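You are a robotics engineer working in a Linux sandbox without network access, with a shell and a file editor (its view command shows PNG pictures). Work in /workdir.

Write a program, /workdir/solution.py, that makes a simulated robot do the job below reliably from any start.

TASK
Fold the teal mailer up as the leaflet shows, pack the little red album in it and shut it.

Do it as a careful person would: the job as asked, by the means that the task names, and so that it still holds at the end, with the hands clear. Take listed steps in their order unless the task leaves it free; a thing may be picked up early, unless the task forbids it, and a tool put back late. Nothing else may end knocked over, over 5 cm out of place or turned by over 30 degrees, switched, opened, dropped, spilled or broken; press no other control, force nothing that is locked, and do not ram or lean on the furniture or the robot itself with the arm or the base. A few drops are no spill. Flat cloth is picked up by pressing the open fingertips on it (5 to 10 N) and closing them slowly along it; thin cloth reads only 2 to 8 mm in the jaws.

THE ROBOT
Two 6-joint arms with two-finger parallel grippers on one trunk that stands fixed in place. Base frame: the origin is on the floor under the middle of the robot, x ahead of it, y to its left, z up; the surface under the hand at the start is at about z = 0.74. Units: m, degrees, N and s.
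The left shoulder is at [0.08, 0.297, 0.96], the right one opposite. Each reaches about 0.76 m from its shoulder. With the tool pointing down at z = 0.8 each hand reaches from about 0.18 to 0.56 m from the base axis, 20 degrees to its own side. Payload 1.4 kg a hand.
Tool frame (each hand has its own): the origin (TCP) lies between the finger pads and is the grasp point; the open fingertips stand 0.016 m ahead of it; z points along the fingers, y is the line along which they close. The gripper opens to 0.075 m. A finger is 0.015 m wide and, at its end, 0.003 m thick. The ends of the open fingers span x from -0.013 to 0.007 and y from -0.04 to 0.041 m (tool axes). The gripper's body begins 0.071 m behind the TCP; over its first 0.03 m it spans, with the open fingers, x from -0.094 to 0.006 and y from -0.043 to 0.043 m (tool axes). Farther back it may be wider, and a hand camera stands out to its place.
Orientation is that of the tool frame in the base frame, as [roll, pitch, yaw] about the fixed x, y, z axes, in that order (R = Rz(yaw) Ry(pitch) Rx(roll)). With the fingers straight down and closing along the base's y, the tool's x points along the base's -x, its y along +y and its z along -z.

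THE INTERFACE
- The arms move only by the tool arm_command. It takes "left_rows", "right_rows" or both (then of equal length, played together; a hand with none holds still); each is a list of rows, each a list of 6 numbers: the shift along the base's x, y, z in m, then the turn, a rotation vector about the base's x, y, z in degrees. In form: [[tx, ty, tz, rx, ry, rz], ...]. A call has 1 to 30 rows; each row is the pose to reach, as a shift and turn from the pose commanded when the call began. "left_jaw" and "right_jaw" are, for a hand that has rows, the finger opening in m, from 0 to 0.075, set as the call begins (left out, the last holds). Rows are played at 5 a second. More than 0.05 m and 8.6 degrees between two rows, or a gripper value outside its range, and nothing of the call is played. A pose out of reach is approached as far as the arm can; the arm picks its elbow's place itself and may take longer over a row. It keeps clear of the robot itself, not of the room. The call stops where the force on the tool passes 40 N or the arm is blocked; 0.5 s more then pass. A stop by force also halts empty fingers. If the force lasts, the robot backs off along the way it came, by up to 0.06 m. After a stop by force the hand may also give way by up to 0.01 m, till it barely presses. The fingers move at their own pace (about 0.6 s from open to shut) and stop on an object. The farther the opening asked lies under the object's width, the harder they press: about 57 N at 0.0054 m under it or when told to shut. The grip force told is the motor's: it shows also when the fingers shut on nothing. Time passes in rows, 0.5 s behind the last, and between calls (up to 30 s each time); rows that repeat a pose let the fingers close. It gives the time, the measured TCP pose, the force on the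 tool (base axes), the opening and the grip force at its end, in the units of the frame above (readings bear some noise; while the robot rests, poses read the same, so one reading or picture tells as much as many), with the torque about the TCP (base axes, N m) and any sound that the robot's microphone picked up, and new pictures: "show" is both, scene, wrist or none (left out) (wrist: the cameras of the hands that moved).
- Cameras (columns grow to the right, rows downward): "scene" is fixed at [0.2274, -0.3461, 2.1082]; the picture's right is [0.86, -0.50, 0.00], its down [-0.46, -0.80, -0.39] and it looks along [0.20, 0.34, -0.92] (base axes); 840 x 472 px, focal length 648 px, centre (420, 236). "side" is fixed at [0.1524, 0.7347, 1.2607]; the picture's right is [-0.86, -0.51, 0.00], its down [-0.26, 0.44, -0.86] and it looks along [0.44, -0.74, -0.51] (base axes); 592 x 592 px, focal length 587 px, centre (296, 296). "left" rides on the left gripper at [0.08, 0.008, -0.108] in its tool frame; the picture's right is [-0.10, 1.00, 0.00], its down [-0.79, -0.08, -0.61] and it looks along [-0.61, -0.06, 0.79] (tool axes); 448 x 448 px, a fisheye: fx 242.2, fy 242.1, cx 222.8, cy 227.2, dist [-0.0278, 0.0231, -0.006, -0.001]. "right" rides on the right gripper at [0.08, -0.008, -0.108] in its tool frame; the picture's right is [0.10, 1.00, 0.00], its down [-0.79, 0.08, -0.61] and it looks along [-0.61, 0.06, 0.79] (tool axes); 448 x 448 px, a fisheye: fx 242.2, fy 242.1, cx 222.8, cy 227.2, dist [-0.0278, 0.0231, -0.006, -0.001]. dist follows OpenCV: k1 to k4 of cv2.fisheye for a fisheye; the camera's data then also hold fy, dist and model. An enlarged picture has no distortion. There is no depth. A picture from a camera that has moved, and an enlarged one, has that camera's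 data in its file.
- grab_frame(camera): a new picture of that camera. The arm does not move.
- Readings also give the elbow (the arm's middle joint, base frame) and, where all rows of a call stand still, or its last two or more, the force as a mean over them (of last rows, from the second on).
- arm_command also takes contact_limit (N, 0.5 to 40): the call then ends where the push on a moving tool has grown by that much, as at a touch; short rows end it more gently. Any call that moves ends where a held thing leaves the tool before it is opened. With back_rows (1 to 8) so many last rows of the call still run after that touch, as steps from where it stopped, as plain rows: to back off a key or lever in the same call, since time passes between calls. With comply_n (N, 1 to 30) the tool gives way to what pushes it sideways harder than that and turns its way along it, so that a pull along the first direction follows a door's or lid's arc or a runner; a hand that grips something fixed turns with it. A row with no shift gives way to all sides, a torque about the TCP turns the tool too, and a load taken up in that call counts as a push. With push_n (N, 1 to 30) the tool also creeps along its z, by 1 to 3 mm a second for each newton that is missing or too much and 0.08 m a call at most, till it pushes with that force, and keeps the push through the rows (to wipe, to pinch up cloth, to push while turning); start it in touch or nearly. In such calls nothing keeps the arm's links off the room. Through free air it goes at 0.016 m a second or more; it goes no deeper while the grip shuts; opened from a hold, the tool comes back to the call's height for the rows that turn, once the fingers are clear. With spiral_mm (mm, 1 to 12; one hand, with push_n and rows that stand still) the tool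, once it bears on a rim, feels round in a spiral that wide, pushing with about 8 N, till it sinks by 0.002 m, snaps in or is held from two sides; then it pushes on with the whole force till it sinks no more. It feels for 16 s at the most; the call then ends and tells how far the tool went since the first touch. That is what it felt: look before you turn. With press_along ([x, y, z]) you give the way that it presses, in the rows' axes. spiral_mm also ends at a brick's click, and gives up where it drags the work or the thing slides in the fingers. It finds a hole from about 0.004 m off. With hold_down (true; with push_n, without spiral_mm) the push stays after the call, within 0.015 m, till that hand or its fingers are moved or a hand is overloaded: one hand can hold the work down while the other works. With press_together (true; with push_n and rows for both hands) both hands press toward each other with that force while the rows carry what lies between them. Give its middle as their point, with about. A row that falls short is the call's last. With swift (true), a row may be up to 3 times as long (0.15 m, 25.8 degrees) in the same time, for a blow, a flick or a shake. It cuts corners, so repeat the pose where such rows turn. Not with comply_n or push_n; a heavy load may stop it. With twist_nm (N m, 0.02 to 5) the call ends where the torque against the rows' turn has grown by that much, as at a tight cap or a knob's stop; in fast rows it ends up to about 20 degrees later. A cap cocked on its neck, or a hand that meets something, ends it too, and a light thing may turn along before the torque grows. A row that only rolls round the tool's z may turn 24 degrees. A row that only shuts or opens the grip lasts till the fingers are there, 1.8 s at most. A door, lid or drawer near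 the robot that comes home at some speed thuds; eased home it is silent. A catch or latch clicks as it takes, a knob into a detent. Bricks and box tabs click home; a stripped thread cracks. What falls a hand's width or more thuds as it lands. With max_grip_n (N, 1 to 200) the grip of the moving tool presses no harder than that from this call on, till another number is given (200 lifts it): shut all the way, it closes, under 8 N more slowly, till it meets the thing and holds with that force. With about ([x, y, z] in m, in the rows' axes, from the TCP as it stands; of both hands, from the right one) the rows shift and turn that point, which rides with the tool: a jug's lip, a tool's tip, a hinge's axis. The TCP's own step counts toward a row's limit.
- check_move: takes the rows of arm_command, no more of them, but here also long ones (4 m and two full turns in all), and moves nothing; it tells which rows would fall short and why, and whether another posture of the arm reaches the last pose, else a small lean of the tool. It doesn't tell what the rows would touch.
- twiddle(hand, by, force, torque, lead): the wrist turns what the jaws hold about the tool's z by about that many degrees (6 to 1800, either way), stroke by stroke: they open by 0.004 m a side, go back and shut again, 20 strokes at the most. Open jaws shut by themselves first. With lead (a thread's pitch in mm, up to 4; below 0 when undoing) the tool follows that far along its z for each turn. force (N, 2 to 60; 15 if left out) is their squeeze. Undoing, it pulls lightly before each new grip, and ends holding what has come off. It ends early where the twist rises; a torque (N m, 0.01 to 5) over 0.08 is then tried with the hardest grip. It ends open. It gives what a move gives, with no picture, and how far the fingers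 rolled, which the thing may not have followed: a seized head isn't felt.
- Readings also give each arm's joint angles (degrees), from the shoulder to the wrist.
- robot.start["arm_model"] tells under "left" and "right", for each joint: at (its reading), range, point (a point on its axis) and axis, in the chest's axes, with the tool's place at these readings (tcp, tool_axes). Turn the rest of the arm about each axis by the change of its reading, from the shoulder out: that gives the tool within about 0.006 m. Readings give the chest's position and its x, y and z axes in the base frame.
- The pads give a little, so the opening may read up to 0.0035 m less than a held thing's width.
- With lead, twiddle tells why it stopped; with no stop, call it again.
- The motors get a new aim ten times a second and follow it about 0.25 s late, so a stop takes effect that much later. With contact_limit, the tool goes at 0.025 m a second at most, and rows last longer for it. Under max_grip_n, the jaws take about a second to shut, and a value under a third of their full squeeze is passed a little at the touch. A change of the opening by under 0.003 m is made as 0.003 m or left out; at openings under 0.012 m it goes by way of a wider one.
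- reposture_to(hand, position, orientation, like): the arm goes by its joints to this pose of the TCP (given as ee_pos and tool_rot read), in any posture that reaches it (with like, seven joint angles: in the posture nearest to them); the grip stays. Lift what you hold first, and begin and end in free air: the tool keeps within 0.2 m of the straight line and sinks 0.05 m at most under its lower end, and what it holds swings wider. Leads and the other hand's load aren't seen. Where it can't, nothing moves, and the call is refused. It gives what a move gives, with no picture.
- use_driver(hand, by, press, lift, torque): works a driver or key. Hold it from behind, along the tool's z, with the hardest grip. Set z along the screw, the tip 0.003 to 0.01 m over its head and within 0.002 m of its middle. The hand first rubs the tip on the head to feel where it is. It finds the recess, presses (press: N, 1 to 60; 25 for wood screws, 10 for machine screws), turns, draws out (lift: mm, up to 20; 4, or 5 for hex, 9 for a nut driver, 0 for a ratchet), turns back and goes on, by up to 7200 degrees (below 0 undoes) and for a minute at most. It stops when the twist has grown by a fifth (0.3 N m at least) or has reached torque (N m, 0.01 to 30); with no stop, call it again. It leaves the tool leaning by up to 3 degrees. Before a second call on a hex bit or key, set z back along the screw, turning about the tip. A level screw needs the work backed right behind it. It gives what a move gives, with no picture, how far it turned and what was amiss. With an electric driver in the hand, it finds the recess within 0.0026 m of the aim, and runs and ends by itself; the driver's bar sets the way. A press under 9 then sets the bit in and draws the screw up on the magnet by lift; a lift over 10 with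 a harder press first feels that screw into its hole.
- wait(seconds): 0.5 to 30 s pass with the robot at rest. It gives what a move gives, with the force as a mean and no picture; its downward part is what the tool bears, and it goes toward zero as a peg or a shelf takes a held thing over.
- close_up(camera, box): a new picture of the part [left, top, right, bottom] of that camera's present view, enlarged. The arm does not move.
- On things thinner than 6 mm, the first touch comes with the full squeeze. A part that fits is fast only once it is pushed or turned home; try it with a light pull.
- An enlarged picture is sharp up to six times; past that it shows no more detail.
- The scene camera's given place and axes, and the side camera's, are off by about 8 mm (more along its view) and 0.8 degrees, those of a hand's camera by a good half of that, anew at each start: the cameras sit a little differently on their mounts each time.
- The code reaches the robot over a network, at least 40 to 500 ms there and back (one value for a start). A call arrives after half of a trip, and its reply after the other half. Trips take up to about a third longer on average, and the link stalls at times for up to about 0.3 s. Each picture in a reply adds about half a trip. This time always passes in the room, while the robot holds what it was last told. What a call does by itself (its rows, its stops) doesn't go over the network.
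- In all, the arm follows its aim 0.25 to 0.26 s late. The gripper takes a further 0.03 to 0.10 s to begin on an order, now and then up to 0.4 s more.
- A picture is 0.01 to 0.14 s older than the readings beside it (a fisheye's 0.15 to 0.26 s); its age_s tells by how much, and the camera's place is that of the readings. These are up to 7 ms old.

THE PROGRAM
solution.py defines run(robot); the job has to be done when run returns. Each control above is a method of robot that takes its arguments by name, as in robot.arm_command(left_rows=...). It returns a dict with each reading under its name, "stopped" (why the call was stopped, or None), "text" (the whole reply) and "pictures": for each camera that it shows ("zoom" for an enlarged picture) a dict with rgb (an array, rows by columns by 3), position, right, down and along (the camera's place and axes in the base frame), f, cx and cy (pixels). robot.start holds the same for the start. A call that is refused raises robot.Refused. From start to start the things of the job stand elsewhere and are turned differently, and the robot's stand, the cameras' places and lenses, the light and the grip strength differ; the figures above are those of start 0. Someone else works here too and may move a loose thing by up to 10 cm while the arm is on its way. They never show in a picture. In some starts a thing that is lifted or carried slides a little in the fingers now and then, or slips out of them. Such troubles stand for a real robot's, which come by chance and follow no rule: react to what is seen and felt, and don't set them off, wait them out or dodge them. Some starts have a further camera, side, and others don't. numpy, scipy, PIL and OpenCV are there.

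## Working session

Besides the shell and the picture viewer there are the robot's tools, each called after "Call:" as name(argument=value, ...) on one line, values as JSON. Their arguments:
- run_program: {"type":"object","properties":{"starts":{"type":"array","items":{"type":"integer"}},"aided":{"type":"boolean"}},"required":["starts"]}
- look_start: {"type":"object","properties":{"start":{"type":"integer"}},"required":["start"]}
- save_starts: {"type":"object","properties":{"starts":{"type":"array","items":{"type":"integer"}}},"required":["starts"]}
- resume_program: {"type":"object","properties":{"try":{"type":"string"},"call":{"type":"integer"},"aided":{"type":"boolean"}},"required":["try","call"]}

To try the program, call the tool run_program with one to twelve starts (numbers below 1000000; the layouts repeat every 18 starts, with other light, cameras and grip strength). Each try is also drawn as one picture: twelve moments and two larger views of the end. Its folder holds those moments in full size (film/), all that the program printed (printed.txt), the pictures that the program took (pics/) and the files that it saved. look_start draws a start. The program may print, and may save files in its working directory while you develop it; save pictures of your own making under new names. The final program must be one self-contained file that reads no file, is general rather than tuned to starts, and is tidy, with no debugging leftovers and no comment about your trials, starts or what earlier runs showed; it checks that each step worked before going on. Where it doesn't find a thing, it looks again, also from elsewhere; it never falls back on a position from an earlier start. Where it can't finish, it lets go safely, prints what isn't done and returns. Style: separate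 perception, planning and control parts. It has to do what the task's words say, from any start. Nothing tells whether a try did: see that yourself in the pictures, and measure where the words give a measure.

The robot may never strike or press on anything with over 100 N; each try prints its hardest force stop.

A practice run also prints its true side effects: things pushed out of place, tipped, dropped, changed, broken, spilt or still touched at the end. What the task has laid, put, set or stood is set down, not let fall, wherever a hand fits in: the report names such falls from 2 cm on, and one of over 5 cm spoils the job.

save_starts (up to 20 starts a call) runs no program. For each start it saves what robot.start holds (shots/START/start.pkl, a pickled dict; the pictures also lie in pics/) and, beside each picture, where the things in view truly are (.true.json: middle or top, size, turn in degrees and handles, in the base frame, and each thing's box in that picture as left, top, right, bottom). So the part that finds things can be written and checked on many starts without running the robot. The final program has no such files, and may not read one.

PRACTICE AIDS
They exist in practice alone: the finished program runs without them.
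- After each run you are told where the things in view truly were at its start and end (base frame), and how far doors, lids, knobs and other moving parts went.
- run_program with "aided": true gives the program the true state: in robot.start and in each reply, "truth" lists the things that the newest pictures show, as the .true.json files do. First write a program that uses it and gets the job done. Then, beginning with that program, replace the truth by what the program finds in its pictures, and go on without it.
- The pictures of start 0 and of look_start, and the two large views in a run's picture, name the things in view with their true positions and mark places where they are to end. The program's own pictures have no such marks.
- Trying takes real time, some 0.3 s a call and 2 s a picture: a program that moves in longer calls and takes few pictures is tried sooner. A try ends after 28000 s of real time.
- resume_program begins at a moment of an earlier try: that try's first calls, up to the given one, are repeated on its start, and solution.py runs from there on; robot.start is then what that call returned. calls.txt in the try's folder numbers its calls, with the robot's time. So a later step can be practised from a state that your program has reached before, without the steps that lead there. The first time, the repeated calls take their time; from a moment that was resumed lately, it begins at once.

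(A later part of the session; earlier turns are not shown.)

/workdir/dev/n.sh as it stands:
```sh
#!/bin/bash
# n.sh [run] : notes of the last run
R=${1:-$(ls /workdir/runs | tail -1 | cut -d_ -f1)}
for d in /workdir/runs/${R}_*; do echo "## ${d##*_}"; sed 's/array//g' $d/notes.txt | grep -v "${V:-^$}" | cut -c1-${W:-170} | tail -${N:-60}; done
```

Call:
run_program(starts=[14,3,6,15], aided=true)

```text
start 14: the program ran to its end; ended at 496 s after 275 calls; force stops 1, the hardest at 45 N; side effects: swap box front is still touched; swap box left side is still touched; swap box left inner is still touched; picture: runs/083_start14/film.png
truly, at the start (base frame, m): teal mailer middle [0.43, 0.047, 0.741], turned -79.0 degrees; little red album middle [0.632, -0.148, 0.751], turned -163.0 degrees; teal mailer inside top [0.434, 0.048, 0.743], turned -79.0 degrees; teal mailer left front ear middle [0.326, 0.145, 0.741], turned to -0.0 degrees (shut 90.0, open 0.0); teal mailer front wall middle [0.347, 0.031, 0.741], turned to 0.0 degrees (shut 90.0, open 0.0); teal mailer left outer wall middle [0.408, 0.165, 0.741], turned to -0.0 degrees (shut 90.0, open 0.0); teal mailer left wall top middle [0.402, 0.194, 0.741], turned to 0.0 degrees (shut 90.0, open 0.0); teal mailer left inner wall middle [0.397, 0.223, 0.741], turned to 0.0 degrees (shut 90.0, open 0.0); teal mailer right front ear middle [0.369, -0.083, 0.741], turned to -0.0 degrees (shut 90.0, open 0.0); teal mailer left back ear middle [0.491, 0.177, 0.741], turned to 0.0 degrees (shut 90.0, open 0.0); teal mailer back wall middle [0.515, 0.063, 0.741], turned to -0.0 degrees (shut 90.0, open 0.0); teal mailer right outer wall middle [0.453, -0.071, 0.741], turned to -0.0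 degrees (shut 90.0, open 0.0); teal mailer right wall top middle [0.458, -0.1, 0.741], turned to 0.0 degrees (shut 90.0, open 0.0); teal mailer right back ear middle [0.535, -0.051, 0.741], turned to 0.0 degrees (shut 90.0, open 0.0); teal mailer right inner wall middle [0.464, -0.129, 0.741], turned to 0.0 degrees (shut 90.0, open 0.0); teal mailer left lid wing middle [0.579, 0.178, 0.741], turned to 0.0 degrees (shut 90.0, open 0.0)
truly, at the end (base frame, m): teal mailer middle [0.369, 0.035, 0.741], turned -86.0 degrees; little red album middle [0.632, -0.148, 0.751], turned -163.0 degrees; teal mailer inside top [0.373, 0.035, 0.743], turned -86.0 degrees; teal mailer left inner wall middle [0.364, 0.1, 0.794], turned to 88.1 degrees (shut 90.0, open 0.0); teal mailer left wall top middle [0.362, 0.126, 0.798], turned to 16.1 degrees (shut 90.0, open 0.0); teal mailer left outer wall middle [0.362, 0.128, 0.768], turned to 91.0 degrees (shut 90.0, open 0.0); teal mailer left front ear middle [0.327, 0.116, 0.768], turned to 103.6 degrees (shut 90.0, open 0.0); teal mailer front wall middle [0.308, 0.031, 0.768], turned to 86.3 degrees (shut 90.0, open 0.0); teal mailer right front ear middle [0.314, -0.085, 0.767], turned to -4.9 degrees (shut 90.0, open 0.0); teal mailer left back ear middle [0.409, 0.127, 0.776], turned to 93.7 degrees (shut 90.0, open 0.0); teal mailer right outer wall middle [0.377, -0.084, 0.742], turned to 1.0 degrees (shut 90.0, open 0.0); teal mailer right wall top middle [0.38, -0.114, 0.743], turned to 1.3 degrees (shut 90.0, open 0.0); teal mailer back wall middle [0.439, 0.04, 0.765], turned to 63.4 degrees (shut 90.0, open 0.0); teal mailer left lid wing middle [0.472, 0.144, 0.841], turned to -1.4 degrees (shut 90.0, open 0.0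); teal mailer right inner wall middle [0.382, -0.143, 0.744], turned to 0.0 degrees (shut 90.0, open 0.0); teal mailer right back ear middle [0.448, -0.075, 0.764], turned to -1.0 degrees (shut 90.0, open 0.0)
truly, parts that move: teal mailer left front ear turns from 90 (shut) to 0 (open) degrees: -0 at the start, -16.6 to 144.9 on the way, 103.6 at the end; teal mailer front wall turns from 90 (shut) to 0 (open) degrees: 0 at the start, 0 to 143.8 on the way, 86.3 at the end; teal mailer left outer wall turns from 90 (shut) to 0 (open) degrees: -0 at the start, -0.1 to 92.5 on the way, 91 at the end; teal mailer left wall top turns from 90 (shut) to 0 (open) degrees: 0 at the start, 0 to 42.6 on the way, 16.1 at the end; teal mailer left inner wall turns from 90 (shut) to 0 (open) degrees: 0 at the start, -1.5 to 101.7 on the way, 88.1 at the end; teal mailer right front ear turns from 90 (shut) to 0 (open) degrees: -0 at the start, -16.6 to 0.1 on the way, -4.9 at the end; teal mailer left back ear turns from 90 (shut) to 0 (open) degrees: 0 at the start, -4.1 to 158.9 on the way, 93.7 at the end; teal mailer back wall turns from 90 (shut) to 0 (open) degrees: -0 at the start, -0 to 90.5 on the way, 63.4 at the end

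start 3: the program ran to its end; ended at 323 s after 184 calls; force stops 0; side effects: swap box is still touched; swap box front is still touched; swap box right dust is still touched; picture: runs/083_start3/film.png
truly, at the start (base frame, m): teal mailer middle [0.402, 0.168, 0.741], turned -118.0 degrees; little red album middle [0.428, -0.156, 0.751], turned 89.0 degrees; teal mailer inside top [0.405, 0.166, 0.743], turned -118.0 degrees; teal mailer front wall middle [0.327, 0.208, 0.741], turned to 0.0 degrees (shut 90.0, open 0.0); teal mailer right inner wall middle [0.316, 0.01, 0.741], turned to 0.0 degrees (shut 90.0, open 0.0); teal mailer left front ear middle [0.383, 0.31, 0.741], turned to -0.0 degrees (shut 90.0, open 0.0); teal mailer right wall top middle [0.33, 0.036, 0.741], turned to 0.0 degrees (shut 90.0, open 0.0); teal mailer left outer wall middle [0.459, 0.273, 0.741], turned to -0.0 degrees (shut 90.0, open 0.0); teal mailer right outer wall middle [0.344, 0.062, 0.741], turned to -0.0 degrees (shut 90.0, open 0.0); teal mailer left wall top middle [0.473, 0.3, 0.741], turned to 0.0 degrees (shut 90.0, open 0.0); teal mailer right front ear middle [0.272, 0.106, 0.741], turned to -0.0 degrees (shut 90.0, open 0.0); teal mailer back wall middle [0.477, 0.127, 0.741], turned to -0.0 degrees (shut 90.0, open 0.0); teal mailer left inner wall middle [0.487, 0.325, 0.741], turned to 0.0 degrees (shut 90.0, open 0.0); teal mailer right back ear middle [0.42, 0.026, 0.741], turned to 0.0 degrees (shut 90.0, open 0.0); teal mailer left back ear middle [0.531, 0.23, 0.741], turned to 0.0 degrees (shut 90.0, open 0.0); teal mailer right lid wing middle [0.504, -0.003, 0.741], turned to 0.0 degrees (shut 90.0, open 0.0)
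truly, at the end (base frame, m): teal mailer middle [0.328, 0.02, 0.794], turned -55.0 degrees; little red album middle [0.619, -0.169, 0.751], turned 82.0 degrees; teal mailer inside top [0.329, 0.02, 0.798], turned -55.0 degrees; teal mailer front wall middle [0.3, 0.0, 0.767], turned to 137.9 degrees (shut 90.0, open 0.0); teal mailer right front ear middle [0.364, -0.096, 0.766], turned to -7.4 degrees (shut 90.0, open 0.0); teal mailer right outer wall middle [0.397, -0.079, 0.794], turned to 0.9 degrees (shut 90.0, open 0.0); teal mailer right wall top middle [0.414, -0.103, 0.794], turned to 0.3 degrees (shut 90.0, open 0.0); teal mailer back wall middle [0.351, 0.035, 0.872], turned to 31.9 degrees (shut 90.0, open 0.0); teal mailer right inner wall middle [0.43, -0.128, 0.794], turned to 0.0 degrees (shut 90.0, open 0.0); teal mailer right back ear middle [0.417, -0.059, 0.87], turned to 0.6 degrees (shut 90.0, open 0.0); teal mailer left back ear middle [0.284, 0.13, 0.87], turned to 1.0 degrees (shut 90.0, open 0.0); teal mailer left front ear middle [0.231, 0.093, 0.766], turned to -7.4 degrees (shut 90.0, open 0.0); teal mailer left outer wall middle [0.259, 0.118, 0.794], turned to 1.1 degrees (shut 90.0, open 0.0); teal mailer left wall top middle [0.241, 0.141, 0.795], turned to 21.2 degrees (shut 90.0, open 0.0); teal mailer left inner wall middle [0.217, 0.157, 0.8], turned to 1.2 degrees (shut 90.0, open 0.0); teal mailer lid middle [0.348, 0.033, 0.956], turned to -0.5 degrees (shut 90.0, open 0.0)
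truly, parts that move: teal mailer front wall turns from 90 (shut) to 0 (open) degrees: 0 at the start, 0 to 141.3 on the way, 137.9 at the end; teal mailer right inner wall turns from 90 (shut) to 0 (open) degrees: 0 at the start, 0 to 0.1 on the way, 0 at the end; teal mailer left front ear turns from 90 (shut) to 0 (open) degrees: -0 at the start, -14 to 0.1 on the way, -7.4 at the end; teal mailer right wall top turns from 90 (shut) to 0 (open) degrees: 0 at the start, 0 to 0.3 on the way, 0.3 at the end; teal mailer left outer wall turns from 90 (shut) to 0 (open) degrees: -0 at the start, -0.1 to 10.3 on the way, 1.1 at the end; teal mailer right outer wall turns from 90 (shut) to 0 (open) degrees: -0 at the start, -0.5 to 1 on the way, 0.9 at the end; teal mailer left wall top turns from 90 (shut) to 0 (open) degrees: 0 at the start, 0 to 45.7 on the way, 21.2 at the end; teal mailer right front ear turns from 90 (shut) to 0 (open) degrees: -0 at the start, -14 to -0 on the way, -7.4 at the end

start 6: the program ran to its end; ended at 527 s after 307 calls; force stops 0; side effects: swap box front is still touched; swap box left inner is still touched; picture: runs/083_start6/film.png
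truly, at the start (base frame, m): teal mailer middle [0.409, 0.111, 0.741], turned -58.0 degrees; little red album middle [0.742, -0.103, 0.751], turned 19.0 degrees; teal mailer inside top [0.413, 0.113, 0.743], turned -58.0 degrees; teal mailer left front ear middle [0.277, 0.166, 0.741], turned to -0.0 degrees (shut 90.0, open 0.0); teal mailer left outer wall middle [0.347, 0.213, 0.741], turned to -0.0 degrees (shut 90.0, open 0.0); teal mailer left wall top middle [0.331, 0.239, 0.741], turned to 0.0 degrees (shut 90.0, open 0.0); teal mailer left inner wall middle [0.316, 0.264, 0.741], turned to 0.0 degrees (shut 90.0, open 0.0); teal mailer front wall middle [0.337, 0.066, 0.741], turned to 0.0 degrees (shut 90.0, open 0.0); teal mailer left back ear middle [0.421, 0.254, 0.741], turned to 0.0 degrees (shut 90.0, open 0.0); teal mailer back wall middle [0.482, 0.156, 0.741], turned to -0.0 degrees (shut 90.0, open 0.0); teal mailer right front ear middle [0.398, -0.032, 0.741], turned to -0.0 degrees (shut 90.0, open 0.0); teal mailer left lid wing middle [0.502, 0.287, 0.741], turned to 0.0 degrees (shut 90.0, open 0.0); teal mailer right outer wall middle [0.472, 0.009, 0.741], turned to -0.0 degrees (shut 90.0, open 0.0); teal mailer lid middle [0.554, 0.199, 0.741], turned to -0.0 degrees (shut 90.0, open 0.0); teal mailer right wall top middle [0.488, -0.017, 0.741], turned to 0.0 degrees (shut 90.0, open 0.0); teal mailer right back ear middle [0.542, 0.056, 0.741], turned to 0.0 degrees (shut 90.0, open 0.0)
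truly, at the end (base frame, m): teal mailer middle [0.39, 0.03, 0.742], turned -87.0 degrees; little red album middle [0.742, -0.103, 0.751], turned 19.0 degrees; teal mailer inside top [0.394, 0.03, 0.743], turned -87.0 degrees; teal mailer left inner wall middle [0.385, 0.116, 0.808], turned to 66.0 degrees (shut 90.0, open 0.0); teal mailer left wall top middle [0.383, 0.141, 0.795], turned to 22.4 degrees (shut 90.0, open 0.0); teal mailer front wall middle [0.329, 0.026, 0.768], turned to 86.5 degrees (shut 90.0, open 0.0); teal mailer right front ear middle [0.336, -0.089, 0.767], turned to -1.2 degrees (shut 90.0, open 0.0); teal mailer left front ear middle [0.35, 0.119, 0.768], turned to 87.0 degrees (shut 90.0, open 0.0); teal mailer left outer wall middle [0.384, 0.132, 0.767], turned to 70.2 degrees (shut 90.0, open 0.0); teal mailer left back ear middle [0.43, 0.123, 0.775], turned to 87.3 degrees (shut 90.0, open 0.0); teal mailer right outer wall middle [0.397, -0.09, 0.742], turned to 0.9 degrees (shut 90.0, open 0.0); teal mailer right wall top middle [0.398, -0.12, 0.742], turned to 0.7 degrees (shut 90.0, open 0.0); teal mailer left lid wing middle [0.49, 0.137, 0.843], turned to 4.1 degrees (shut 90.0, open 0.0); teal mailer right inner wall middle [0.4, -0.149, 0.743], turned to 0.1 degrees (shut 90.0, open 0.0); teal mailer back wall middle [0.46, 0.034, 0.766], turned to 65.1 degrees (shut 90.0, open 0.0); teal mailer right back ear middle [0.466, -0.082, 0.764], turned to -0.9 degrees (shut 90.0, open 0.0)
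truly, parts that move: teal mailer left front ear turns from 90 (shut) to 0 (open) degrees: -0 at the start, -3.1 to 144.9 on the way, 87 at the end; teal mailer left outer wall turns from 90 (shut) to 0 (open) degrees: -0 at the start, -0.1 to 92.4 on the way, 70.2 at the end; teal mailer left wall top turns from 90 (shut) to 0 (open) degrees: 0 at the start, 0 to 41.4 on the way, 22.4 at the end; teal mailer left inner wall turns from 90 (shut) to 0 (open) degrees: 0 at the start, -0.9 to 102.4 on the way, 66 at the end; teal mailer front wall turns from 90 (shut) to 0 (open) degrees: 0 at the start, 0 to 134.3 on the way, 86.5 at the end; teal mailer left back ear turns from 90 (shut) to 0 (open) degrees: 0 at the start, -4.5 to 153.9 on the way, 87.3 at the end; teal mailer back wall turns from 90 (shut) to 0 (open) degrees: -0 at the start, -0 to 91.2 on the way, 65.1 at the end; teal mailer right front ear turns from 90 (shut) to 0 (open) degrees: -0 at the start, -2.5 to 0.2 on the way, -1.2 at the end

start 15: the program ran to its end; ended at 173 s after 86 calls; force stops 0; side effects: none; picture: runs/083_start15/film.png
truly, at the start (base frame, m): teal mailer middle [0.268, 0.124, 0.741], turned -29.0 degrees; little red album middle [0.551, -0.06, 0.751], turned 160.0 degrees; teal mailer inside top [0.27, 0.128, 0.743], turned -29.0 degrees; teal mailer back wall middle [0.309, 0.2, 0.741], turned to -0.0 degrees (shut 90.0, open 0.0); teal mailer lid middle [0.349, 0.273, 0.741], turned to -0.0 degrees (shut 90.0, open 0.0); teal mailer right lid wing middle [0.439, 0.226, 0.741], turned to 0.0 degrees (shut 90.0, open 0.0); teal mailer left lid wing middle [0.261, 0.323, 0.741], turned to 0.0 degrees (shut 90.0, open 0.0); teal mailer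 right back ear middle [0.41, 0.143, 0.741], turned to 0.0 degrees (shut 90.0, open 0.0); teal mailer left back ear middle [0.207, 0.254, 0.741], turned to 0.0 degrees (shut 90.0, open 0.0); teal mailer tuck flap middle [0.388, 0.343, 0.741], turned to -0.0 degrees (shut 90.0, open 0.0); teal mailer right outer wall middle [0.373, 0.067, 0.741], turned to -0.0 degrees (shut 90.0, open 0.0); teal mailer left outer wall middle [0.163, 0.182, 0.741], turned to -0.0 degrees (shut 90.0, open 0.0); teal mailer right wall top middle [0.4, 0.053, 0.741], turned to 0.0 degrees (shut 90.0, open 0.0); teal mailer left wall top middle [0.137, 0.196, 0.741], turned to 0.0 degrees (shut 90.0, open 0.0); teal mailer front wall middle [0.227, 0.05, 0.741], turned to 0.0 degrees (shut 90.0, open 0.0); teal mailer right inner wall middle [0.425, 0.038, 0.741], turned to 0.0 degrees (shut 90.0, open 0.0)
truly, at the end (base frame, m): teal mailer middle [0.268, 0.124, 0.741], turned -29.0 degrees; little red album middle [0.551, -0.06, 0.751], turned 160.0 degrees; teal mailer inside top [0.27, 0.128, 0.743], turned -29.0 degrees; teal mailer right inner wall middle [0.425, 0.038, 0.741], turned to 0.0 degrees (shut 90.0, open 0.0); teal mailer left lid wing middle [0.261, 0.323, 0.741], turned to 0.0 degrees (shut 90.0, open 0.0); teal mailer right wall top middle [0.4, 0.053, 0.741], turned to 0.0 degrees (shut 90.0, open 0.0); teal mailer tuck flap middle [0.388, 0.343, 0.741], turned to -0.0 degrees (shut 90.0, open 0.0); teal mailer right outer wall middle [0.373, 0.067, 0.741], turned to -0.0 degrees (shut 90.0, open 0.0); teal mailer right front ear middle [0.329, -0.005, 0.741], turned to -0.0 degrees (shut 90.0, open 0.0); teal mailer lid middle [0.349, 0.273, 0.741], turned to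 -0.0 degrees (shut 90.0, open 0.0); teal mailer left back ear middle [0.207, 0.254, 0.741], turned to 0.0 degrees (shut 90.0, open 0.0); teal mailer right back ear middle [0.41, 0.143, 0.741], turned to 0.0 degrees (shut 90.0, open 0.0); teal mailer back wall middle [0.309, 0.2, 0.741], turned to -0.0 degrees (shut 90.0, open 0.0); teal mailer left wall top middle [0.137, 0.196, 0.741], turned to 0.0 degrees (shut 90.0, open 0.0); teal mailer left outer wall middle [0.163, 0.182, 0.741], turned to -0.0 degrees (shut 90.0, open 0.0); teal mailer left inner wall middle [0.111, 0.21, 0.741], turned to 0.0 degrees (shut 90.0, open 0.0)
truly, parts that move: teal mailer back wall turns from 90 (shut) to 0 (open) degrees: -0 at the start, -0 to -0 on the way, -0 at the end; teal mailer lid turns from 90 (shut) to 0 (open) degrees: -0 at the start, -0 to -0 on the way, -0 at the end; teal mailer right lid wing turns from 90 (shut) to 0 (open) degrees: 0 at the start, 0 to 0 on the way, 0 at the end; teal mailer left lid wing turns from 90 (shut) to 0 (open) degrees: 0 at the start, 0 to 0 on the way, 0 at the end; teal mailer right back ear turns from 90 (shut) to 0 (open) degrees: 0 at the start, 0 to 0 on the way, 0 at the end; teal mailer left back ear turns from 90 (shut) to 0 (open) degrees: 0 at the start, 0 to 0 on the way, 0 at the end; teal mailer tuck flap turns from 90 (shut) to 0 (open) degrees: -0 at the start, -0 to -0 on the way, -0 at the end; teal mailer right outer wall turns from 90 (shut) to 0 (open) degrees: -0 at the start, -0 to -0 on the way, -0 at the end
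```

```bash
cd /workdir; N=70 V='album\|calib\|lay_out' dev/n.sh 083
```

```text
## start14
  [66] look [437  43] -79 z-0 p-0 r-0 n591 | dxy=[0 0] dyaw=-0 tilt=0
  [73] look [437  44] -79 z-0 p-0 r0 n1075 | dxy=[0 0] dyaw=0 tilt=0
  [82] look [391  67] -80 z0 p-0 r-0 n590 | dxy=[-1  0] dyaw=0 tilt=0
  [91] look [391  67] -80 z-0 p-1 r0 n812 | dxy=[-1  0] dyaw=0 tilt=0
  [97] look [390  67] -80 z-1 p-1 r0 n759 | dxy=[-1  0] dyaw=0 tilt=0
  [102] stand l [-218   -3    0] e=[-4 -3  0] F=[-1  1 14] w=39.8
  [104] ramp l [-204   -2    3] e=[ 0 -1  0] F=[-5 -1 -1] w=40.5
  [111] look [391  67] -80 z-0 p-0 r0 n800 | dxy=[-1  0] dyaw=0 tilt=0 lt=13(-6) li=-1(+10)
   flap 12.351202443079654
  [117] look [390  67] -80 z-0 p-1 r0 n762 | dxy=[-1  0] dyaw=0 tilt=0 lt=13(-7) li=-1(+8)
  [123] look [390  66] -80 z-0 p-1 r0 n765 | dxy=[0 0] dyaw=0 tilt=0 lt=13(-8) li=-1(+8)
  [128] stand l [-216   -5    0] e=[-2 -5  1] F=[-1  2 12] w=39.8
  [130] ramp l [-200   -4    7] e=[ 3 -3  5] F=[-5 -1  0] w=40.5
  [137] look [390  66] -80 z0 p-0 r0 n814 | dxy=[0 0] dyaw=0 tilt=0 lt=19(-11) li=-0(+13)
   flap 18.90436936558576
  [138] scoop l [-187   -1    8] e=[-8 -1  2] F=[-5  1  1] w=40.3
  [139] pinch l [-172    0   20] e=[0 0 2] F=[ 1 -3  2] w=2.1
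  [146] look [391  68] -80 z64 p-17 r5 n856 | dxy=[0 0] dyaw=1 tilt=17 lo=5 lt=23(-11) li=2(+13)
   air [ 43.6 -88.4  88.9] [ 45.5 -85.4  80.8] [0.1 0.3 1. ]
  [155] look [380  68] -77 z2 p-1 r1 n786 | dxy=[0 0] dyaw=-0 tilt=1 f=54 lt=20(-8) li=1(+12)
   grip {'right': Pinch(panel='front', x=np.float64(49.611994670146146), y=np.float64(-84.90433660511235), heading=np.float64(121.09168207835194), flip=-1, z=1.5)}
=== take_front_wall done at call 155
  [160] look [371  46] -83 z41 p-15 r0 n748 | dxy=[-1 -1] dyaw=0 tilt=14 f=37 lt=20(-9) li=1(+12) b=4
  [164] swing r [ 45 -75  -3] e=[ 5 -3 -9] F=[ 2 -2 -3] w=2.1
  [172] look [373  46] -83 z1 p-2 r0 n681 | dxy=[0 1] dyaw=0 tilt=2 f=46 lt=20(-9) b=36
=== crease_back_wall done at call 172
  [181] look [347  34] -55 z0 p-0 r-0 n679 | dxy=[0 0] dyaw=-0 tilt=0 lfe=-5 f=75 lt=20(-10) rfe=-5 b=30
   grip {'right': Pinch(panel='front', x=np.float64(52.23123007614876), y=np.float64(-85.47795860469417), heading=np.float64(121.30943832767178), flip=-1, z=1.5)}
=== fold_front_wall done at call 181
  [186] look [347  34] -54 z0 p-0 r0 n634 | dxy=[0 0] dyaw=0 tilt=0 lfe=-5 f=75 rfe=-5 b=30
  [192] look [347  34] -54 z0 p-0 r0 n608 | dxy=[0 0] dyaw=0 tilt=0 lfe=-5 f=75 rfe=-5 b=30
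   grip {'right': Pinch(panel='front', x=np.float64(51.87692540478327), y=np.float64(-85.75954038479288), heading=np.float64(120.71191321522608), flip=-1, z=1.5), 'left':
  [193] over l [-92 -47  49] e=[-2 -1  1] F=[2 1 3] w=2.1
  [193] over r [ 43 -69  -6] e=[  0   2 -16] F=[-2 -1 -5] w=2.3
  [202] look [363  33] -83 z-1 p-1 r0 n637 | dxy=[ 0 -1] dyaw=0 tilt=0 f=82 lt=20(-9) li=1(+11) rfe=-5 b=79
=== fold_back_wall done at call 202
  [210] look [364  33] -84 z-0 p-0 r0 n723 | dxy=[0 0] dyaw=1 tilt=0 lfe=-5 f=82 lt=20(-9) li=1(+10) rfe=-5 b=79
  [212] ear l [-67 -36  31] e=[-1 -3  0] F=[0 0 1] w=0.0
  [218] look [368  31] -86 z-1 p-1 r0 n670 | dxy=[0 0] dyaw=-0 tilt=0 lfe=86 f=82 lt=20(-9) li=1(+10) rfe=-5 b=79
  [224] look [368  31] -85 z-1 p-1 r0 n672 | dxy=[0 0] dyaw=-0 tilt=0 lfe=86 f=82 lt=20(-9) li=1(+10) rfe=-5 b=79
  [226] ear l [-56  51  34] e=[2 7 4] F=[ 0 -1  2] w=0.0
  [232] look [369  32] -85 z-1 p-1 r0 n443 | dxy=[0 0] dyaw=0 tilt=0 lfe=86 f=82 lt=20(-10) li=1(+10) rfe=-5 lbe=95 b=66(+3)
=== fold_left_ears done at call 232
  [239] look [370  31] -86 z-1 p-1 r1 n419 | dxy=[0 0] dyaw=1 tilt=0 lfe=86 f=82 lt=20(-9) li=1(+10) rfe=-5 lbe=95 b=60(+12) rbe=-1(-3)
  [246] look [370  31] -86 z-0 p-1 r-0 n466 | dxy=[0 0] dyaw=1 tilt=0 lfe=86 f=82 lt=20(-9) li=1(+11) rfe=-5 lbe=95 b=60(+3) lw=-2(+6)
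  [253] look [370  31] -86 z-0 p-1 r-0 n463 | dxy=[0 0] dyaw=1 tilt=0 lfe=86 f=82 lt=20(-9) li=1(+11) rfe=-5 lbe=95(+3) b=60(+3) lw=-2(+7)
  [262] look [375  32] -86 z1 p-0 r-1 n361 | dxy=[0 0] dyaw=1 tilt=1 lfe=86 f=88 lo=22 lt=33(-18) li=6(+16) rfe=-5 lbe=95(+3) b=61(+3) lw=-1(+9)
  [267] look [375  32] -86 z1 p-0 r0 n370 | dxy=[0 0] dyaw=1 tilt=0 lfe=88 f=86 lo=76 lt=32(-16) li=6(+22) rfe=-5 lbe=95(-6) b=61 lw=-1(+9)
=== flap raised done at call 267
  [270] over l [-73  -7  49] e=[2 2 4] F=[-3 -2  5] w=52.2
  [272] down l [-74 -10  47] e=[ 2  3 38] F=[-8 -8 29] w=41.6
  [273] squeeze l [-77  -8  51] e=[11  4 42] F=[-6 -6 26] w=32.4
   ! 275 ['stopped in row 3 (left hand): the force on the tool passed its limit at 45 N (the readings are from after the stop); the commanded pose is now the mea']
SETBACK roll_left_wall a move was stopped: stopped in row 3 (left hand): the force on the tool passed its limit at 45 N (the readings are from after the stop); the comman
## start15
  [66] look [267 124] -28 z-0 p0 r-0 n536 | dxy=[0 0] dyaw=-0 tilt=0
## start3
  [66] look [400 161] -119 z-0 p0 r-0 n606 | dxy=[0 0] dyaw=-0 tilt=0
  [80] look [400 160] -119 z-0 p0 r-0 n965 | dxy=[0 0] dyaw=0 tilt=0
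  [89] look [375  81] -87 z0 p0 r-0 n608 | dxy=[1 0] dyaw=1 tilt=0
  [96] look [375  81] -87 z-0 p-0 r0 n1065 | dxy=[1 0] dyaw=1 tilt=0
  [105] look [381  71] -81 z-0 p0 r-0 n611 | dxy=[1 0] dyaw=0 tilt=0
  [112] look [381  72] -81 z0 p-0 r0 n819 | dxy=[1 0] dyaw=0 tilt=0
  [118] look [381  72] -81 z-1 p-0 r0 n698 | dxy=[1 1] dyaw=0 tilt=0 lbe=0(-5)
  [123] stand l [-215   -3   -3] e=[-1 -3 -3] F=[-1  0 11] w=40.0
  [125] ramp l [-202   -2    1] e=[ 2 -1  1] F=[-6 -1 -2] w=40.5
  [132] look [381  72] -81 z0 p-0 r-0 n765 | dxy=[1 0] dyaw=0 tilt=0 lt=20(-12) li=-0(+16)
   flap 19.962374503737088
  [133] scoop l [-183   -3    7] e=[-4 -2 -1] F=[-5  0 -1] w=40.1
  [134] pinch l [-173   -1   21] e=[ 0 -1  1] F=[ 1 -3  2] w=2.2
  [141] look [377  70] -83 z65 p-18 r4 n919 | dxy=[0 0] dyaw=1 tilt=18 lt=26(-8) li=3(+10)
   air [ 43.5 -94.5  91.4] [ 45.5 -85.4  80.8] [0.1 0.3 1. ]
  [150] look [370  69] -80 z2 p-2 r-0 n718 | dxy=[1 0] dyaw=0 tilt=4 f=51 lt=22(-10) li=1(+11)
   grip {'right': Pinch(panel='front', x=np.float64(45.64818712371128), y=np.float64(-81.04049381056525), heading=np.float64(123.33650252653399), flip=-1, z=1.5)}
=== take_front_wall done at call 150
  [155] look [369  46] -84 z46 p-16 r1 n819 | dxy=[2 1] dyaw=0 tilt=15 f=37 lt=22(-10) b=4(+3) li=1(+11)
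  [159] swing r [ 37 -68  -4] e=[ 2 -3 -8] F=[ 2 -2 -5] w=2.0
  [167] look [372  44] -84 z1 p-1 r0 n714 | dxy=[1 1] dyaw=0 tilt=1 f=48 lt=21(-9) b=37 li=1(+12)
=== crease_back_wall done at call 167
  [176] look [339  32] -54 z0 p-0 r-0 n116 | dxy=[16 17] dyaw=2 tilt=62 f=138(-50) lfe=-7(+8) lt=21(-9) rfe=-7 b=31(+5)
   grip {'right': Pinch(panel='front', x=np.float64(51.04300307075449), y=np.float64(-77.99740488275232), heading=np.float64(123.93140981033915), flip=-1, z=1.5)}
=== fold_front_wall done at call 176
  [181] look [337  34] -54 z0 p-0 r-1 n128 | dxy=[15 19] dyaw=2 tilt=61 f=138(-50) lfe=-7(+7) lt=21(-9) rfe=-7(-4) b=32(+4)
SETBACK fold_back_wall the left hand missed the left wing panel at call 184
## start6
  [66] look [400 112] -59 z0 p-0 r-0 n629 | dxy=[0 0] dyaw=-0 tilt=0
  [73] look [400 112] -59 z-0 p-0 r-0 n1014 | dxy=[0 0] dyaw=0 tilt=0
  [82] look [388  62] -79 z-0 p-0 r0 n573 | dxy=[0 0] dyaw=0 tilt=0
  [89] look [388  62] -79 z-0 p-0 r0 n846 | dxy=[0 1] dyaw=0 tilt=0
  [95] look [388  62] -79 z-1 p-0 r0 n765 | dxy=[0 1] dyaw=0 tilt=0
  [99] stand l [-217   -8   -3] e=[-3 -8 -4] F=[ 0  1 13] w=39.8
  [101] ramp l [-200   -6    3] e=[ 4 -6  2] F=[-4  1 -2] w=40.5
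  [108] look [388  62] -79 z-0 p-0 r-0 n798 | dxy=[0 0] dyaw=0 tilt=0 lt=4
   flap 5.7825807610790365
  [116] look [388  62] -79 z-0 p-0 r0 n749 | dxy=[0 0] dyaw=0 tilt=0 lt=4 li=-1(+5) lbe=0(-4)
  [122] look [387  61] -79 z-0 p-0 r0 n763 | dxy=[-1  0] dyaw=0 tilt=0 lt=4 li=-1(+5) lbe=0(-5)
  [127] stand l [-219   -7   -4] e=[-5 -6 -3] F=[ 0  1 11] w=39.8
  [129] ramp l [-199   -4    1] e=[ 5 -3  1] F=[-3 -2 -1] w=40.5
  [136] look [387  61] -79 z-0 p-0 r-0 n797 | dxy=[-1  0] dyaw=0 tilt=0 lt=8 li=-0(+7)
   flap 10.343318287221999
  [142] look [387  61] -79 z-0 p-0 r0 n755 | dxy=[-1  0] dyaw=0 tilt=0 lt=8 li=-0(+7)
  [148] look [387  60] -79 z-0 p-0 r0 n715 | dxy=[0 1] dyaw=0 tilt=0 lt=8 li=-0(+7) lbe=0(-4)
  [151] stand l [-216   -2   -3] e=[-2 -2 -3] F=[ 0  0 10] w=39.8
  [153] ramp l [-197    2    2] e=[7 2 2] F=[-4  0 -1] w=40.5
  [160] look [387  59] -79 z-0 p-0 r-0 n805 | dxy=[0 1] dyaw=0 tilt=0 lt=17(-10) li=0(+13)
   flap 20.343332955977527
  [161] scoop l [-181    2    5] e=[-2  1 -2] F=[ 0  1 -2] w=40.1
  [162] pinch l [-169    3   21] e=[4 3 1] F=[ 4 -2  1] w=2.0
  [169] look [379  64] -81 z65 p-18 r5 n810 | dxy=[-1  0] dyaw=1 tilt=18 lo=7 lt=22(-11) li=3(+15) b=4
   air [ 36.6 -97.7  91.2] [ 45.5 -85.4  80.8] [0.1 0.3 1. ]
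  [178] look [370  66] -78 z3 p-3 r0 n795 | dxy=[1 0] dyaw=1 tilt=5 lt=18(-8) li=1(+10) f=49 b=5(-3)
   grip {'right': Pinch(panel='front', x=np.float64(56.37256357160524), y=np.float64(-79.2029250599934), heading=np.float64(122.66962105387279), flip=-1, z=1.5)}
=== take_front_wall done at call 178
  [183] look [369  48] -83 z46 p-16 r1 n840 | dxy=[0 0] dyaw=1 tilt=16 lt=18(-9) li=1(+9) f=36 b=4
  [187] swing r [ 49 -66  -5] e=[ 3 -3 -8] F=[ 2 -1 -5] w=2.0
  [195] look [371  48] -83 z1 p-2 r0 n663 | dxy=[0 1] dyaw=0 tilt=3 lt=18(-9) f=45 b=36
=== crease_back_wall done at call 195
  [204] look [351  33] -55 z1 p-0 r-0 n731 | dxy=[0 0] dyaw=0 tilt=1 lt=18(-9) f=75 b=35
   grip {'right': Pinch(panel='front', x=np.float64(56.8362251304204), y=np.float64(-76.68822283498261), heading=np.float64(122.61447233543248), flip=-1, z=1.5)}
=== fold_front_wall done at call 204
  [209] look [351  33] -55 z2 p-1 r-0 n743 | dxy=[1 0] dyaw=1 tilt=1 f=75 b=35
  [216] look [351  33] -55 z1 p-0 r-0 n699 | dxy=[1 0] dyaw=1 tilt=0 f=75 b=36
   grip {'right': Pinch(panel='front', x=np.float64(56.228850483982505), y=np.float64(-75.90941266730576), heading=np.float64(122.57379958598128), flip=-1, z=1.5), 'left'
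  [217] over l [-90 -47  50] e=[ 0 -1  2] F=[0 1 4] w=2.0
  [217] over r [ 51 -63 -14] e=[  4   0 -18] F=[ 0 -2 -5] w=2.0
  [226] look [364  32] -84 z-1 p-0 r0 n653 | dxy=[0 0] dyaw=0 tilt=0 lt=18(-8) li=1(+9) f=82 b=80
=== fold_back_wall done at call 226
  [233] look [364  32] -84 z-0 p0 r-0 n653 | dxy=[1 0] dyaw=0 tilt=0 lo=2(+3) lt=18(-9) li=1(+7) f=83 b=80
  [235] ear l [-65 -35  29] e=[ 2 -3 -1] F=[ 0  1 -2] w=0.0
  [241] look [367  30] -86 z-0 p-1 r-0 n748 | dxy=[ 1 -1] dyaw=1 tilt=0 lfe=86 lt=18(-9) li=1(+7) f=83 b=79
  [249] look [368  31] -86 z0 p-1 r-0 n842 | dxy=[1 0] dyaw=1 tilt=0 lfe=86 lt=18(-8) li=1(+8) f=83 b=79
  [251] ear l [-54  50  35] e=[4 6 5] F=[-1 -1  3] w=0.0
  [257] look [368  32] -86 z-0 p-0 r-0 n648 | dxy=[0 1] dyaw=1 tilt=0 lfe=86 lo=2 lt=18(-8) li=1(+8) f=83 lbe=92 b=66 lw=-0(-9)
=== fold_left_ears done at call 257
  [264] look [369  29] -87 z0 p-0 r-0 n566 | dxy=[0 0] dyaw=1 tilt=0 lfe=86 lt=18(-8) li=1(+8) f=83 lbe=92 b=62 lw=7(-19)
  [271] look [374  27] -87 z0 p-0 r-0 n530 | dxy=[1 0] dyaw=0 tilt=0 lfe=86 lt=18(-8) li=1(+8) f=82 lbe=92 b=60 lw=5(-17)
  [278] look [374  27] -87 z0 p-0 r-0 n509 | dxy=[1 0] dyaw=0 tilt=0 lfe=86 lt=18(-8) li=1(+8) f=82 lbe=92 b=60 lw=4(-16)
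  [287] look [380  31] -86 z2 p1 r-0 n490 | dxy=[1 1] dyaw=1 tilt=1 lfe=86 lo=23 lt=30(-17) li=6(+16) f=88 lbe=92 b=63 lw=4(-17)
  [292] look [381  31] -87 z1 p-0 r-0 n489 | dxy=[1 0] dyaw=1 tilt=0 lfe=87 lo=74 lt=30(-19) li=6(+22) f=86 lbe=92 b=63 lw=4(-19)
=== flap raised done at call 292
  [295] over l [-74  -5  50] e=[1 4 5] F=[-3 -1  3] w=52.0
  [297] down l [-70  -7  46] e=[ 6  6 36] F=[-7 -8 25] w=41.5
  [298] squeeze l [-74  -6  47] e=[13  6 38] F=[-4 -4 21] w=32.3
  [300] lever l [-76  -8  44] e=[13  4 35] F=[-4 -6 34] w=33.0
  [307] look [381  32] -87 z1 p-0 r0 n313 | dxy=[1 1] dyaw=1 tilt=0 lfe=87 lo=70 lt=22(+67) li=66(+25) f=86 lbe=87(+3) b=65(+21) lw=4(-20)
SETBACK roll_left_wall the left wall's tabs did not click home at call 307
```

```bash
cd /workdir; tail -3 runs/083_start15/notes.txt; sed -n 55,163p dev/old/ops.py
```

```text
  [82] album (array([556., -68., 751.]), 90) (array([ 5.8, -8.5]), -70)
  [86] album (array([553., -58., 751.]), -22) (array([2.4, 2. ]), -2)
SETBACK lay_out the album could not be slid at call 86
def flap_pinch(b):
    h='left'; W=0.04; P=flap_pose(b,52,W); look=lambda:b.look((-180,0,25),70,('side',)); b.mem.pop('at'+h)
    b.do(h,[P(222,25),P(208,8),P(178,8)],step=0.01,turn=8); b.say('scoop',h,pad(W))
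    b.do(h,flap_pose(b,52,0.003)(173,18),jaw=0.0,ramp=3,hold=3); b.say('pinch',h); look(); b.mark('flap_pinch')
def wall_R(h,th,g): return rv([90-th,0,0])@mtool(h,g,180,0)
def wall_grip(b,h,th,x,g,F=(0,0,0),v=41,back=0):
    c,s=cs(th); R=wall_R(h,th,g)
    return b.P(x,-59-v*c,1.5+v*s,R,np.array([0,0,back/1000]),F)
def front(b):
    h='right'; unpress(b,h,30); RR=wall_R(h,50,35)
    b.do(h,[b.P(120,-60,110,tool(40,150,0)),b.P(35,-78,72,RR,TIP+[0,0,0.05])],jaw=0.07)
    b.do('left',b.P(-172,0,96,rv([-20,0,0])@tool(55,0,-90)),step=0.012); b.look((-30,-30,50),170); b.mark('lifted')
    b.do(h,b.P(35,-78,72,RR),step=0.012); b.do(h,b.P(35,-78,72,RR),jaw=0.0,hold=4); b.say('pinch',h); b.look((-30,-30,50),170)
    b.do('left',b.P(-172,0,96,rv([-20,0,0])@tool(55,0,-90)),jaw=0.04)
    b.go(left=[b.P(-235,0,120,tool(50,0,-90))],right=[wall_grip(b,h,65,44,35)],step=0.012)
    b.do(h,[wall_grip(b,h,t,44,35,(0,0,-2)) for t in (80,105)]); b.say('fold',h); b.look((0,-40,30),150)
    b.do(h,[wall_grip(b,h,t,44,35) for t in (80,55)]); b.do(h,wall_grip(b,h,55,44,35),jaw=0.03,hold=3); b.look((0,-40,30),150); b.mark('front')
def back_grip(b,th,u,v,g,F=(0,0,0),back=0,pitch=0,lift=0):
    """left hand on the back wall's corner or ear; th is the crease angle, pitch that of the base about the front hinge"""
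    c,s=cs(th); V=np.array([0,c,s]); X=np.array([1.,0,0]); cg,sg=cs(g); T=rv([pitch,0,0]); o=np.array([0,-59,1.5])
    p=T@(np.array([-u,59,1.5])+v*V-o)+o+[0,0,lift]
    return b.P(*p,T@frame(sg*X-cg*V,cg*X+sg*V),TIP+[0,0,back/1000],F)
def swing_grip(b,beta,th,x=44,g=35,v=41,F=(0,0,0)):
    """right hand on the front wall, the base raised by beta about the back hinge"""
    c,s=cs(th); T=rv([-beta,0,0]); o=np.array([0,59,1.5])
    return b.P(*(T@(np.array([x,-59-v*c,1.5+v*s])-o)+o),T@wall_R('right',th,g),np.zeros(3),F)
def swing(b):
    h='right'; V=35; G=lambda be,th,**k:swing_grip(b,be,th,v=V,**k)
    b.do('left',b.P(-172,0,96,rv([-20,0,0])@tool(55,0,-90)),jaw=0.04)
    b.do('left',b.P(-235,0,120,tool(50,0,-90)),hold=0); b.place((0.36,0.04),-85)
    b.do(h,G(25,28),step=0.012); b.look((0,20,30),170,('scene',)); b.mark('tilted')
    RL=tool(30,-35,175)
    b.do('left',b.P(-150,70,130,RL),jaw=0.0,hold=0)
    press(b,'left',-75,88,RL,F=13)
    b.do(h,[G(50,28),G(70,25),G(78,22)],step=0.012,hold=6); b.say('swing',h); b.look((0,40,50),150)
    b.do(h,[G(60,25),G(42,28)],step=0.012); unpress(b,'left'); b.do('left',b.P(-170,70,130,RL),hold=0); b.look((0,40,50),170); b.mark('swung')
    b.do(h,[G(20,35),G(0,50)],step=0.012); b.look((0,40,50),170); b.mark('lowered')
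def wing_grip(b,ph,g,side,u=103,v=122,F=(0,0,0),back=0):
    """left hand on the left lid wing, the lid in line with the back wall at elevation ph"""
    c,s=cs(ph); V=np.array([0,c,s]); X=np.array([1.,0,0]); cg,sg=cs(g)
    return b.P(*(np.array([-u,59,1.5])+v*V),frame(sg*X-cg*V,side*(cg*X+sg*V)),np.array([0,0,back/1000]),F)
def carry(b,c,yaw,poses,n=None):
    """waypoints that take the mailer to c,yaw while poses(t) changes the grips"""
    c0,y0=b.c[:2].copy(),b.yaw; n=n or int(max(abs(yaw-y0)/10,np.linalg.norm(np.array(c)-c0)/0.03))+1; way={}
    for t in np.linspace(0,1,n+1)[1:]:
        b.place(c0+(np.array(c)-c0)*t,y0+(yaw-y0)*t)
        for h,w in poses(t).items(): way.setdefault(h,[]).append(w)
    return way
def back_over(b):
    V=35; G=lambda be,th,F=(0,0,0):swing_grip(b,be,th,v=V,F=F); Wg=lambda ph,**k:wing_grip(b,ph,55,-1,**k)
    look=lambda:b.look((0,30,70),190)
    b.go(**carry(b,(0.35,0.03),-55,lambda t:dict(right=G(0,76)))); look(); b.mark('turned')
    b.do('left',Wg(33,back=70),jaw=0.07,turn=8); b.do('left',Wg(33),step=0.012); b.do('left',Wg(33),jaw=0.0,hold=4); b.say('wing','left'); look(); b.mark('wing')
    def push(ph,along,normal): c,s=cs(ph); return np.array([0,-along*c-normal*s,-along*s+normal*c])
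    b.go(**carry(b,(0.35,0.03),-80,lambda t:dict(left=Wg(33+57*t,F=push(33+57*t,3,t)),right=G(0,76)),6),step=0.015)
    b.go(**carry(b,(0.35,0.03),-80,lambda t:dict(left=Wg(90+23*t,F=push(90+23*t,3,1+1.5*t)),right=G(43*t,76-38*t,(0,4*t,0))),4),step=0.012,hold=4); b.say('over','left'); b.say('over','right'); look()
    b.call('wait',seconds=30); b.call('wait',seconds=30); look(); b.mark('back_over')
    b.go(**carry(b,(0.35,0.03),-80,lambda t:dict(left=Wg(113-15*t),right=G(43-43*t,38+42*t)),4),step=0.015)
    b.do('left',Wg(94),jaw=0.07,ramp=3); b.do('left',Wg(92,back=60)); look(); b.mark('walls')
def ear(b,h,s,th,end=128,rho=38,v=25):
    """push an ear over; s=-1 front, +1 back"""
    k=SIDE[h]; c,sn=cs(th)
    def P(a,F=0,up=0,r=rho):
        t=np.clip(a,0,140)*0.3; R=mtool(h,50,180,0) if s<0 else mtool(h,50,180-t,270-t)
        u,n=r*cs(a)[0],r*cs(a)[1]; t=np.array([-k*cs(a)[1],-s*cs(a)[0],0])
        return b.P(k*(90+u),s*(59+v*c-n*sn),1.5+v*sn+n*c+up,R,F=F*t)
    b.do(h,[P(-25,0,45,85),P(-25,0,5,72),P(-30,0,0,47)],jaw=0.0,hold=0,turn=8)
    b.do(h,[P(a,max(0,a)/end*1.5) for a in np.linspace(0,end,8)],step=0.012,hold=2); b.call('wait',seconds=15); b.say('ear',h); b.look((k*90,0,30),110,('side',) if k<0 else ('scene',))
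    b.do(h,[P(100),P(65),P(50,0,10,60)],step=0.015,hold=0)
def nudge(b,h):
    k=SIDE[h]; R=mtool(h,55,180,270); P=lambda x,y,z,F=0:b.P(k*x,y,z,R,F=(0,-F,0))
    b.do(h,[P(165,50,90),P(165,125,100),P(108,125,100)],hold=0); b.do(h,P(108,58,105,1),step=0.01); b.say('nudge',h); b.look((k*90,30,60),130,('scene',))
    b.do(h,[P(108,105,105),P(170,105,105),P(200,30,80)],hold=0)
def roll_R(h,lam,back=20): return rv([back,0,0])@mtool(h,lam,180,-90)
def turned(b,h,pt,vec,F=(0,0,0),base=None):
    p,R=base or b.des[h]; o=b.c+b.M@np.array(pt)/1000; T=rv(b.M@np.array(vec,float)); return o+T@(p-o),T@R,b.M@np.array(F,float)
def ang(b,k): return b.truth[k]['now']
def sync(b): b.look((0,0,30),200,('scene',)); b.mailer()
def set_wall(b,h,th,F=4):
    b.do(h,turned(b,h,(0,-59,1.5),(ang(b,'front wall')-th,0,0),(0,0,-F))); sync(b)
def roll(b,h,Y=-12,front=True):
    k=SIDE[h]; o=OTHER[h]; look=lambda:b.look((k*100,0,45),100,('scene',))
    def P(d,z,lam,W=0,F=(0,0)):
        R=roll_R(h,lam); lead=-np.sign(k*R[0,1])
        return b.P(k*d,Y,z,R,np.array([-0.002,lead*W/2000,0.016]),(k*F[0],0,F[1]))
    flat=b.des[o]
    b.go(**{h:[P(228,45,50),P(228,10,50)],o:turned(b,o,(-k*93,0,0),(0,-k*9,0))},jaw={h:0.0},turn=8,hold=0)
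    b.do(h,P(172,14,50),step=0.012,hold=0)
    b.go(**{h:[P(93+85*cs(a)[0],1.5+85*cs(a)[1],50) for a in (20,35)],o:(*flat,np.array([0,0,-4.]))},step=0.012); sync(b)
    if front: set_wall(b,o,88)
    b.do(h,[P(93+85*cs(a)[0],1.5+85*cs(a)[1],50) for a in (55,75,88)],step=0.012); look(); b.mailer()
    b.do(h,P(92,82,45,30),jaw=0.030,ramp=2); b.do(h,P(90,84,45,52),jaw=0.052,ramp=2); look(); b.mark('flap raised')
    b.do(h,[P(64,79,42,52,(-1,-1)),P(52,56,25,52,(-1,-2))],step=0.008); b.say('over',h); look()
    b.do(h,P(55,38,15,45,(0,-2)),jaw=0.045,step=0.008); b.say('down',h); look()
    b.do(h,P(55,16,0,42,(0,-1)),jaw=0.042,step=0.008); b.do(h,P(55,9,-3,42),hold=3); b.say('down',h); look(); b.mark('straddle')
    click(b,h,Y)
def side_grip(b,h,d,Y,z,lam,F=0,back=20): return b.P(SIDE[h]*d,Y,z,roll_R(h,lam,back),F=(0,0,-F))
def click(b,h,Y):
    P=lambda *a:side_grip(b,h,a[0],Y,*a[1:]); look=lambda:b.look((SIDE[h]*100,0,45),100,('scene',))
    b.do(h,P(88,10,-3),jaw=0.0,ramp=3,hold=6); b.say('squeeze',h); look()
    b.do(h,P(89,10,-3,12),hold=0,jaw=0.0,max_grip_n=15); b.do(h,P(90,9,-13,14),hold=3,turn=4); b.say('lever',h)
    b.do(h,P(90,9,-13),hold=0); b.do(h,P(90,12,-8),jaw=0.035,hold=3,max_grip_n=200); look(); b.mark('clicked')
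def seat(b,h,Y=-10):
    b.do(h,side_grip(b,h,90,Y,72,0),hold=0); b.do(h,side_grip(b,h,90,Y,72,0),jaw=0.0,hold=3)
    b.do(h,[side_grip(b,h,90,Y,57,0),side_grip(b,h,90,Y,57,0,13)],step=0.008); b.say('top',h)
    b.do(h,side_grip(b,h,90,Y,72,0)); sync(b); b.mark('seated')
def hold_side(b,h):
    G=lambda z,F=0:side_grip(b,h,90,-8,z,-2,F,back=42)
    b.do(h,G(72),jaw=0.04,hold=0); b.do(h,G(28),step=0.012); b.do(h,G(28),jaw=0.0,hold=4); b.do(h,G(28,8)); b.say('hold',h); sync(b)
```

```bash
cd /workdir; ls runs/083_start14/ | tr '\n' ' '; python - <<'E'
import cv2,numpy as np
a=[cv2.imread(f'/workdir/runs/{f}') for f in ('083_start3/look_0176.jpg','083_start14/look_0232.jpg','083_start14/look_0246.jpg')]
W=max(x.shape[1] for x in a)
cv2.imwrite('/tmp/a.png',np.vstack([np.pad(x,((0,0),(0,W-x.shape[1]),(0,0))) for x in a]))
E
```

```text
calls.txt film film.png look_0066.jpg look_0066.pkl look_0073.jpg look_0073.pkl look_0082.jpg look_0082.pkl look_0091.jpg look_0091.pkl look_0097.jpg look_0097.pkl look_0111.jpg look_0111.pkl look_0117.jpg look_0117.pkl look_0123.jpg look_0123.pkl look_0137.jpg look_0137.pkl look_0146.jpg look_0146.pkl look_0155.jpg look_0155.pkl look_0160.jpg look_0160.pkl look_0172.jpg look_0172.pkl look_0181.jpg look_0181.pkl look_0186.jpg look_0186.pkl look_0192.jpg look_0192.pkl look_0202.jpg look_0202.pkl look_0210.jpg look_0210.pkl look_0218.jpg look_0218.pkl look_0224.jpg look_0224.pkl look_0232.jpg look_0232.pkl look_0239.jpg look_0239.pkl look_0246.jpg look_0246.pkl look_0253.jpg look_0253.pkl look_0262.jpg look_0262.pkl look_0267.jpg look_0267.pkl notes.txt pics printed.txt sightings.pkl solution.py state_155.pkl state_172.pkl state_181.pkl state_202.pkl state_232.pkl state_267.pkl state_62.pkl state_83.pkl 
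```

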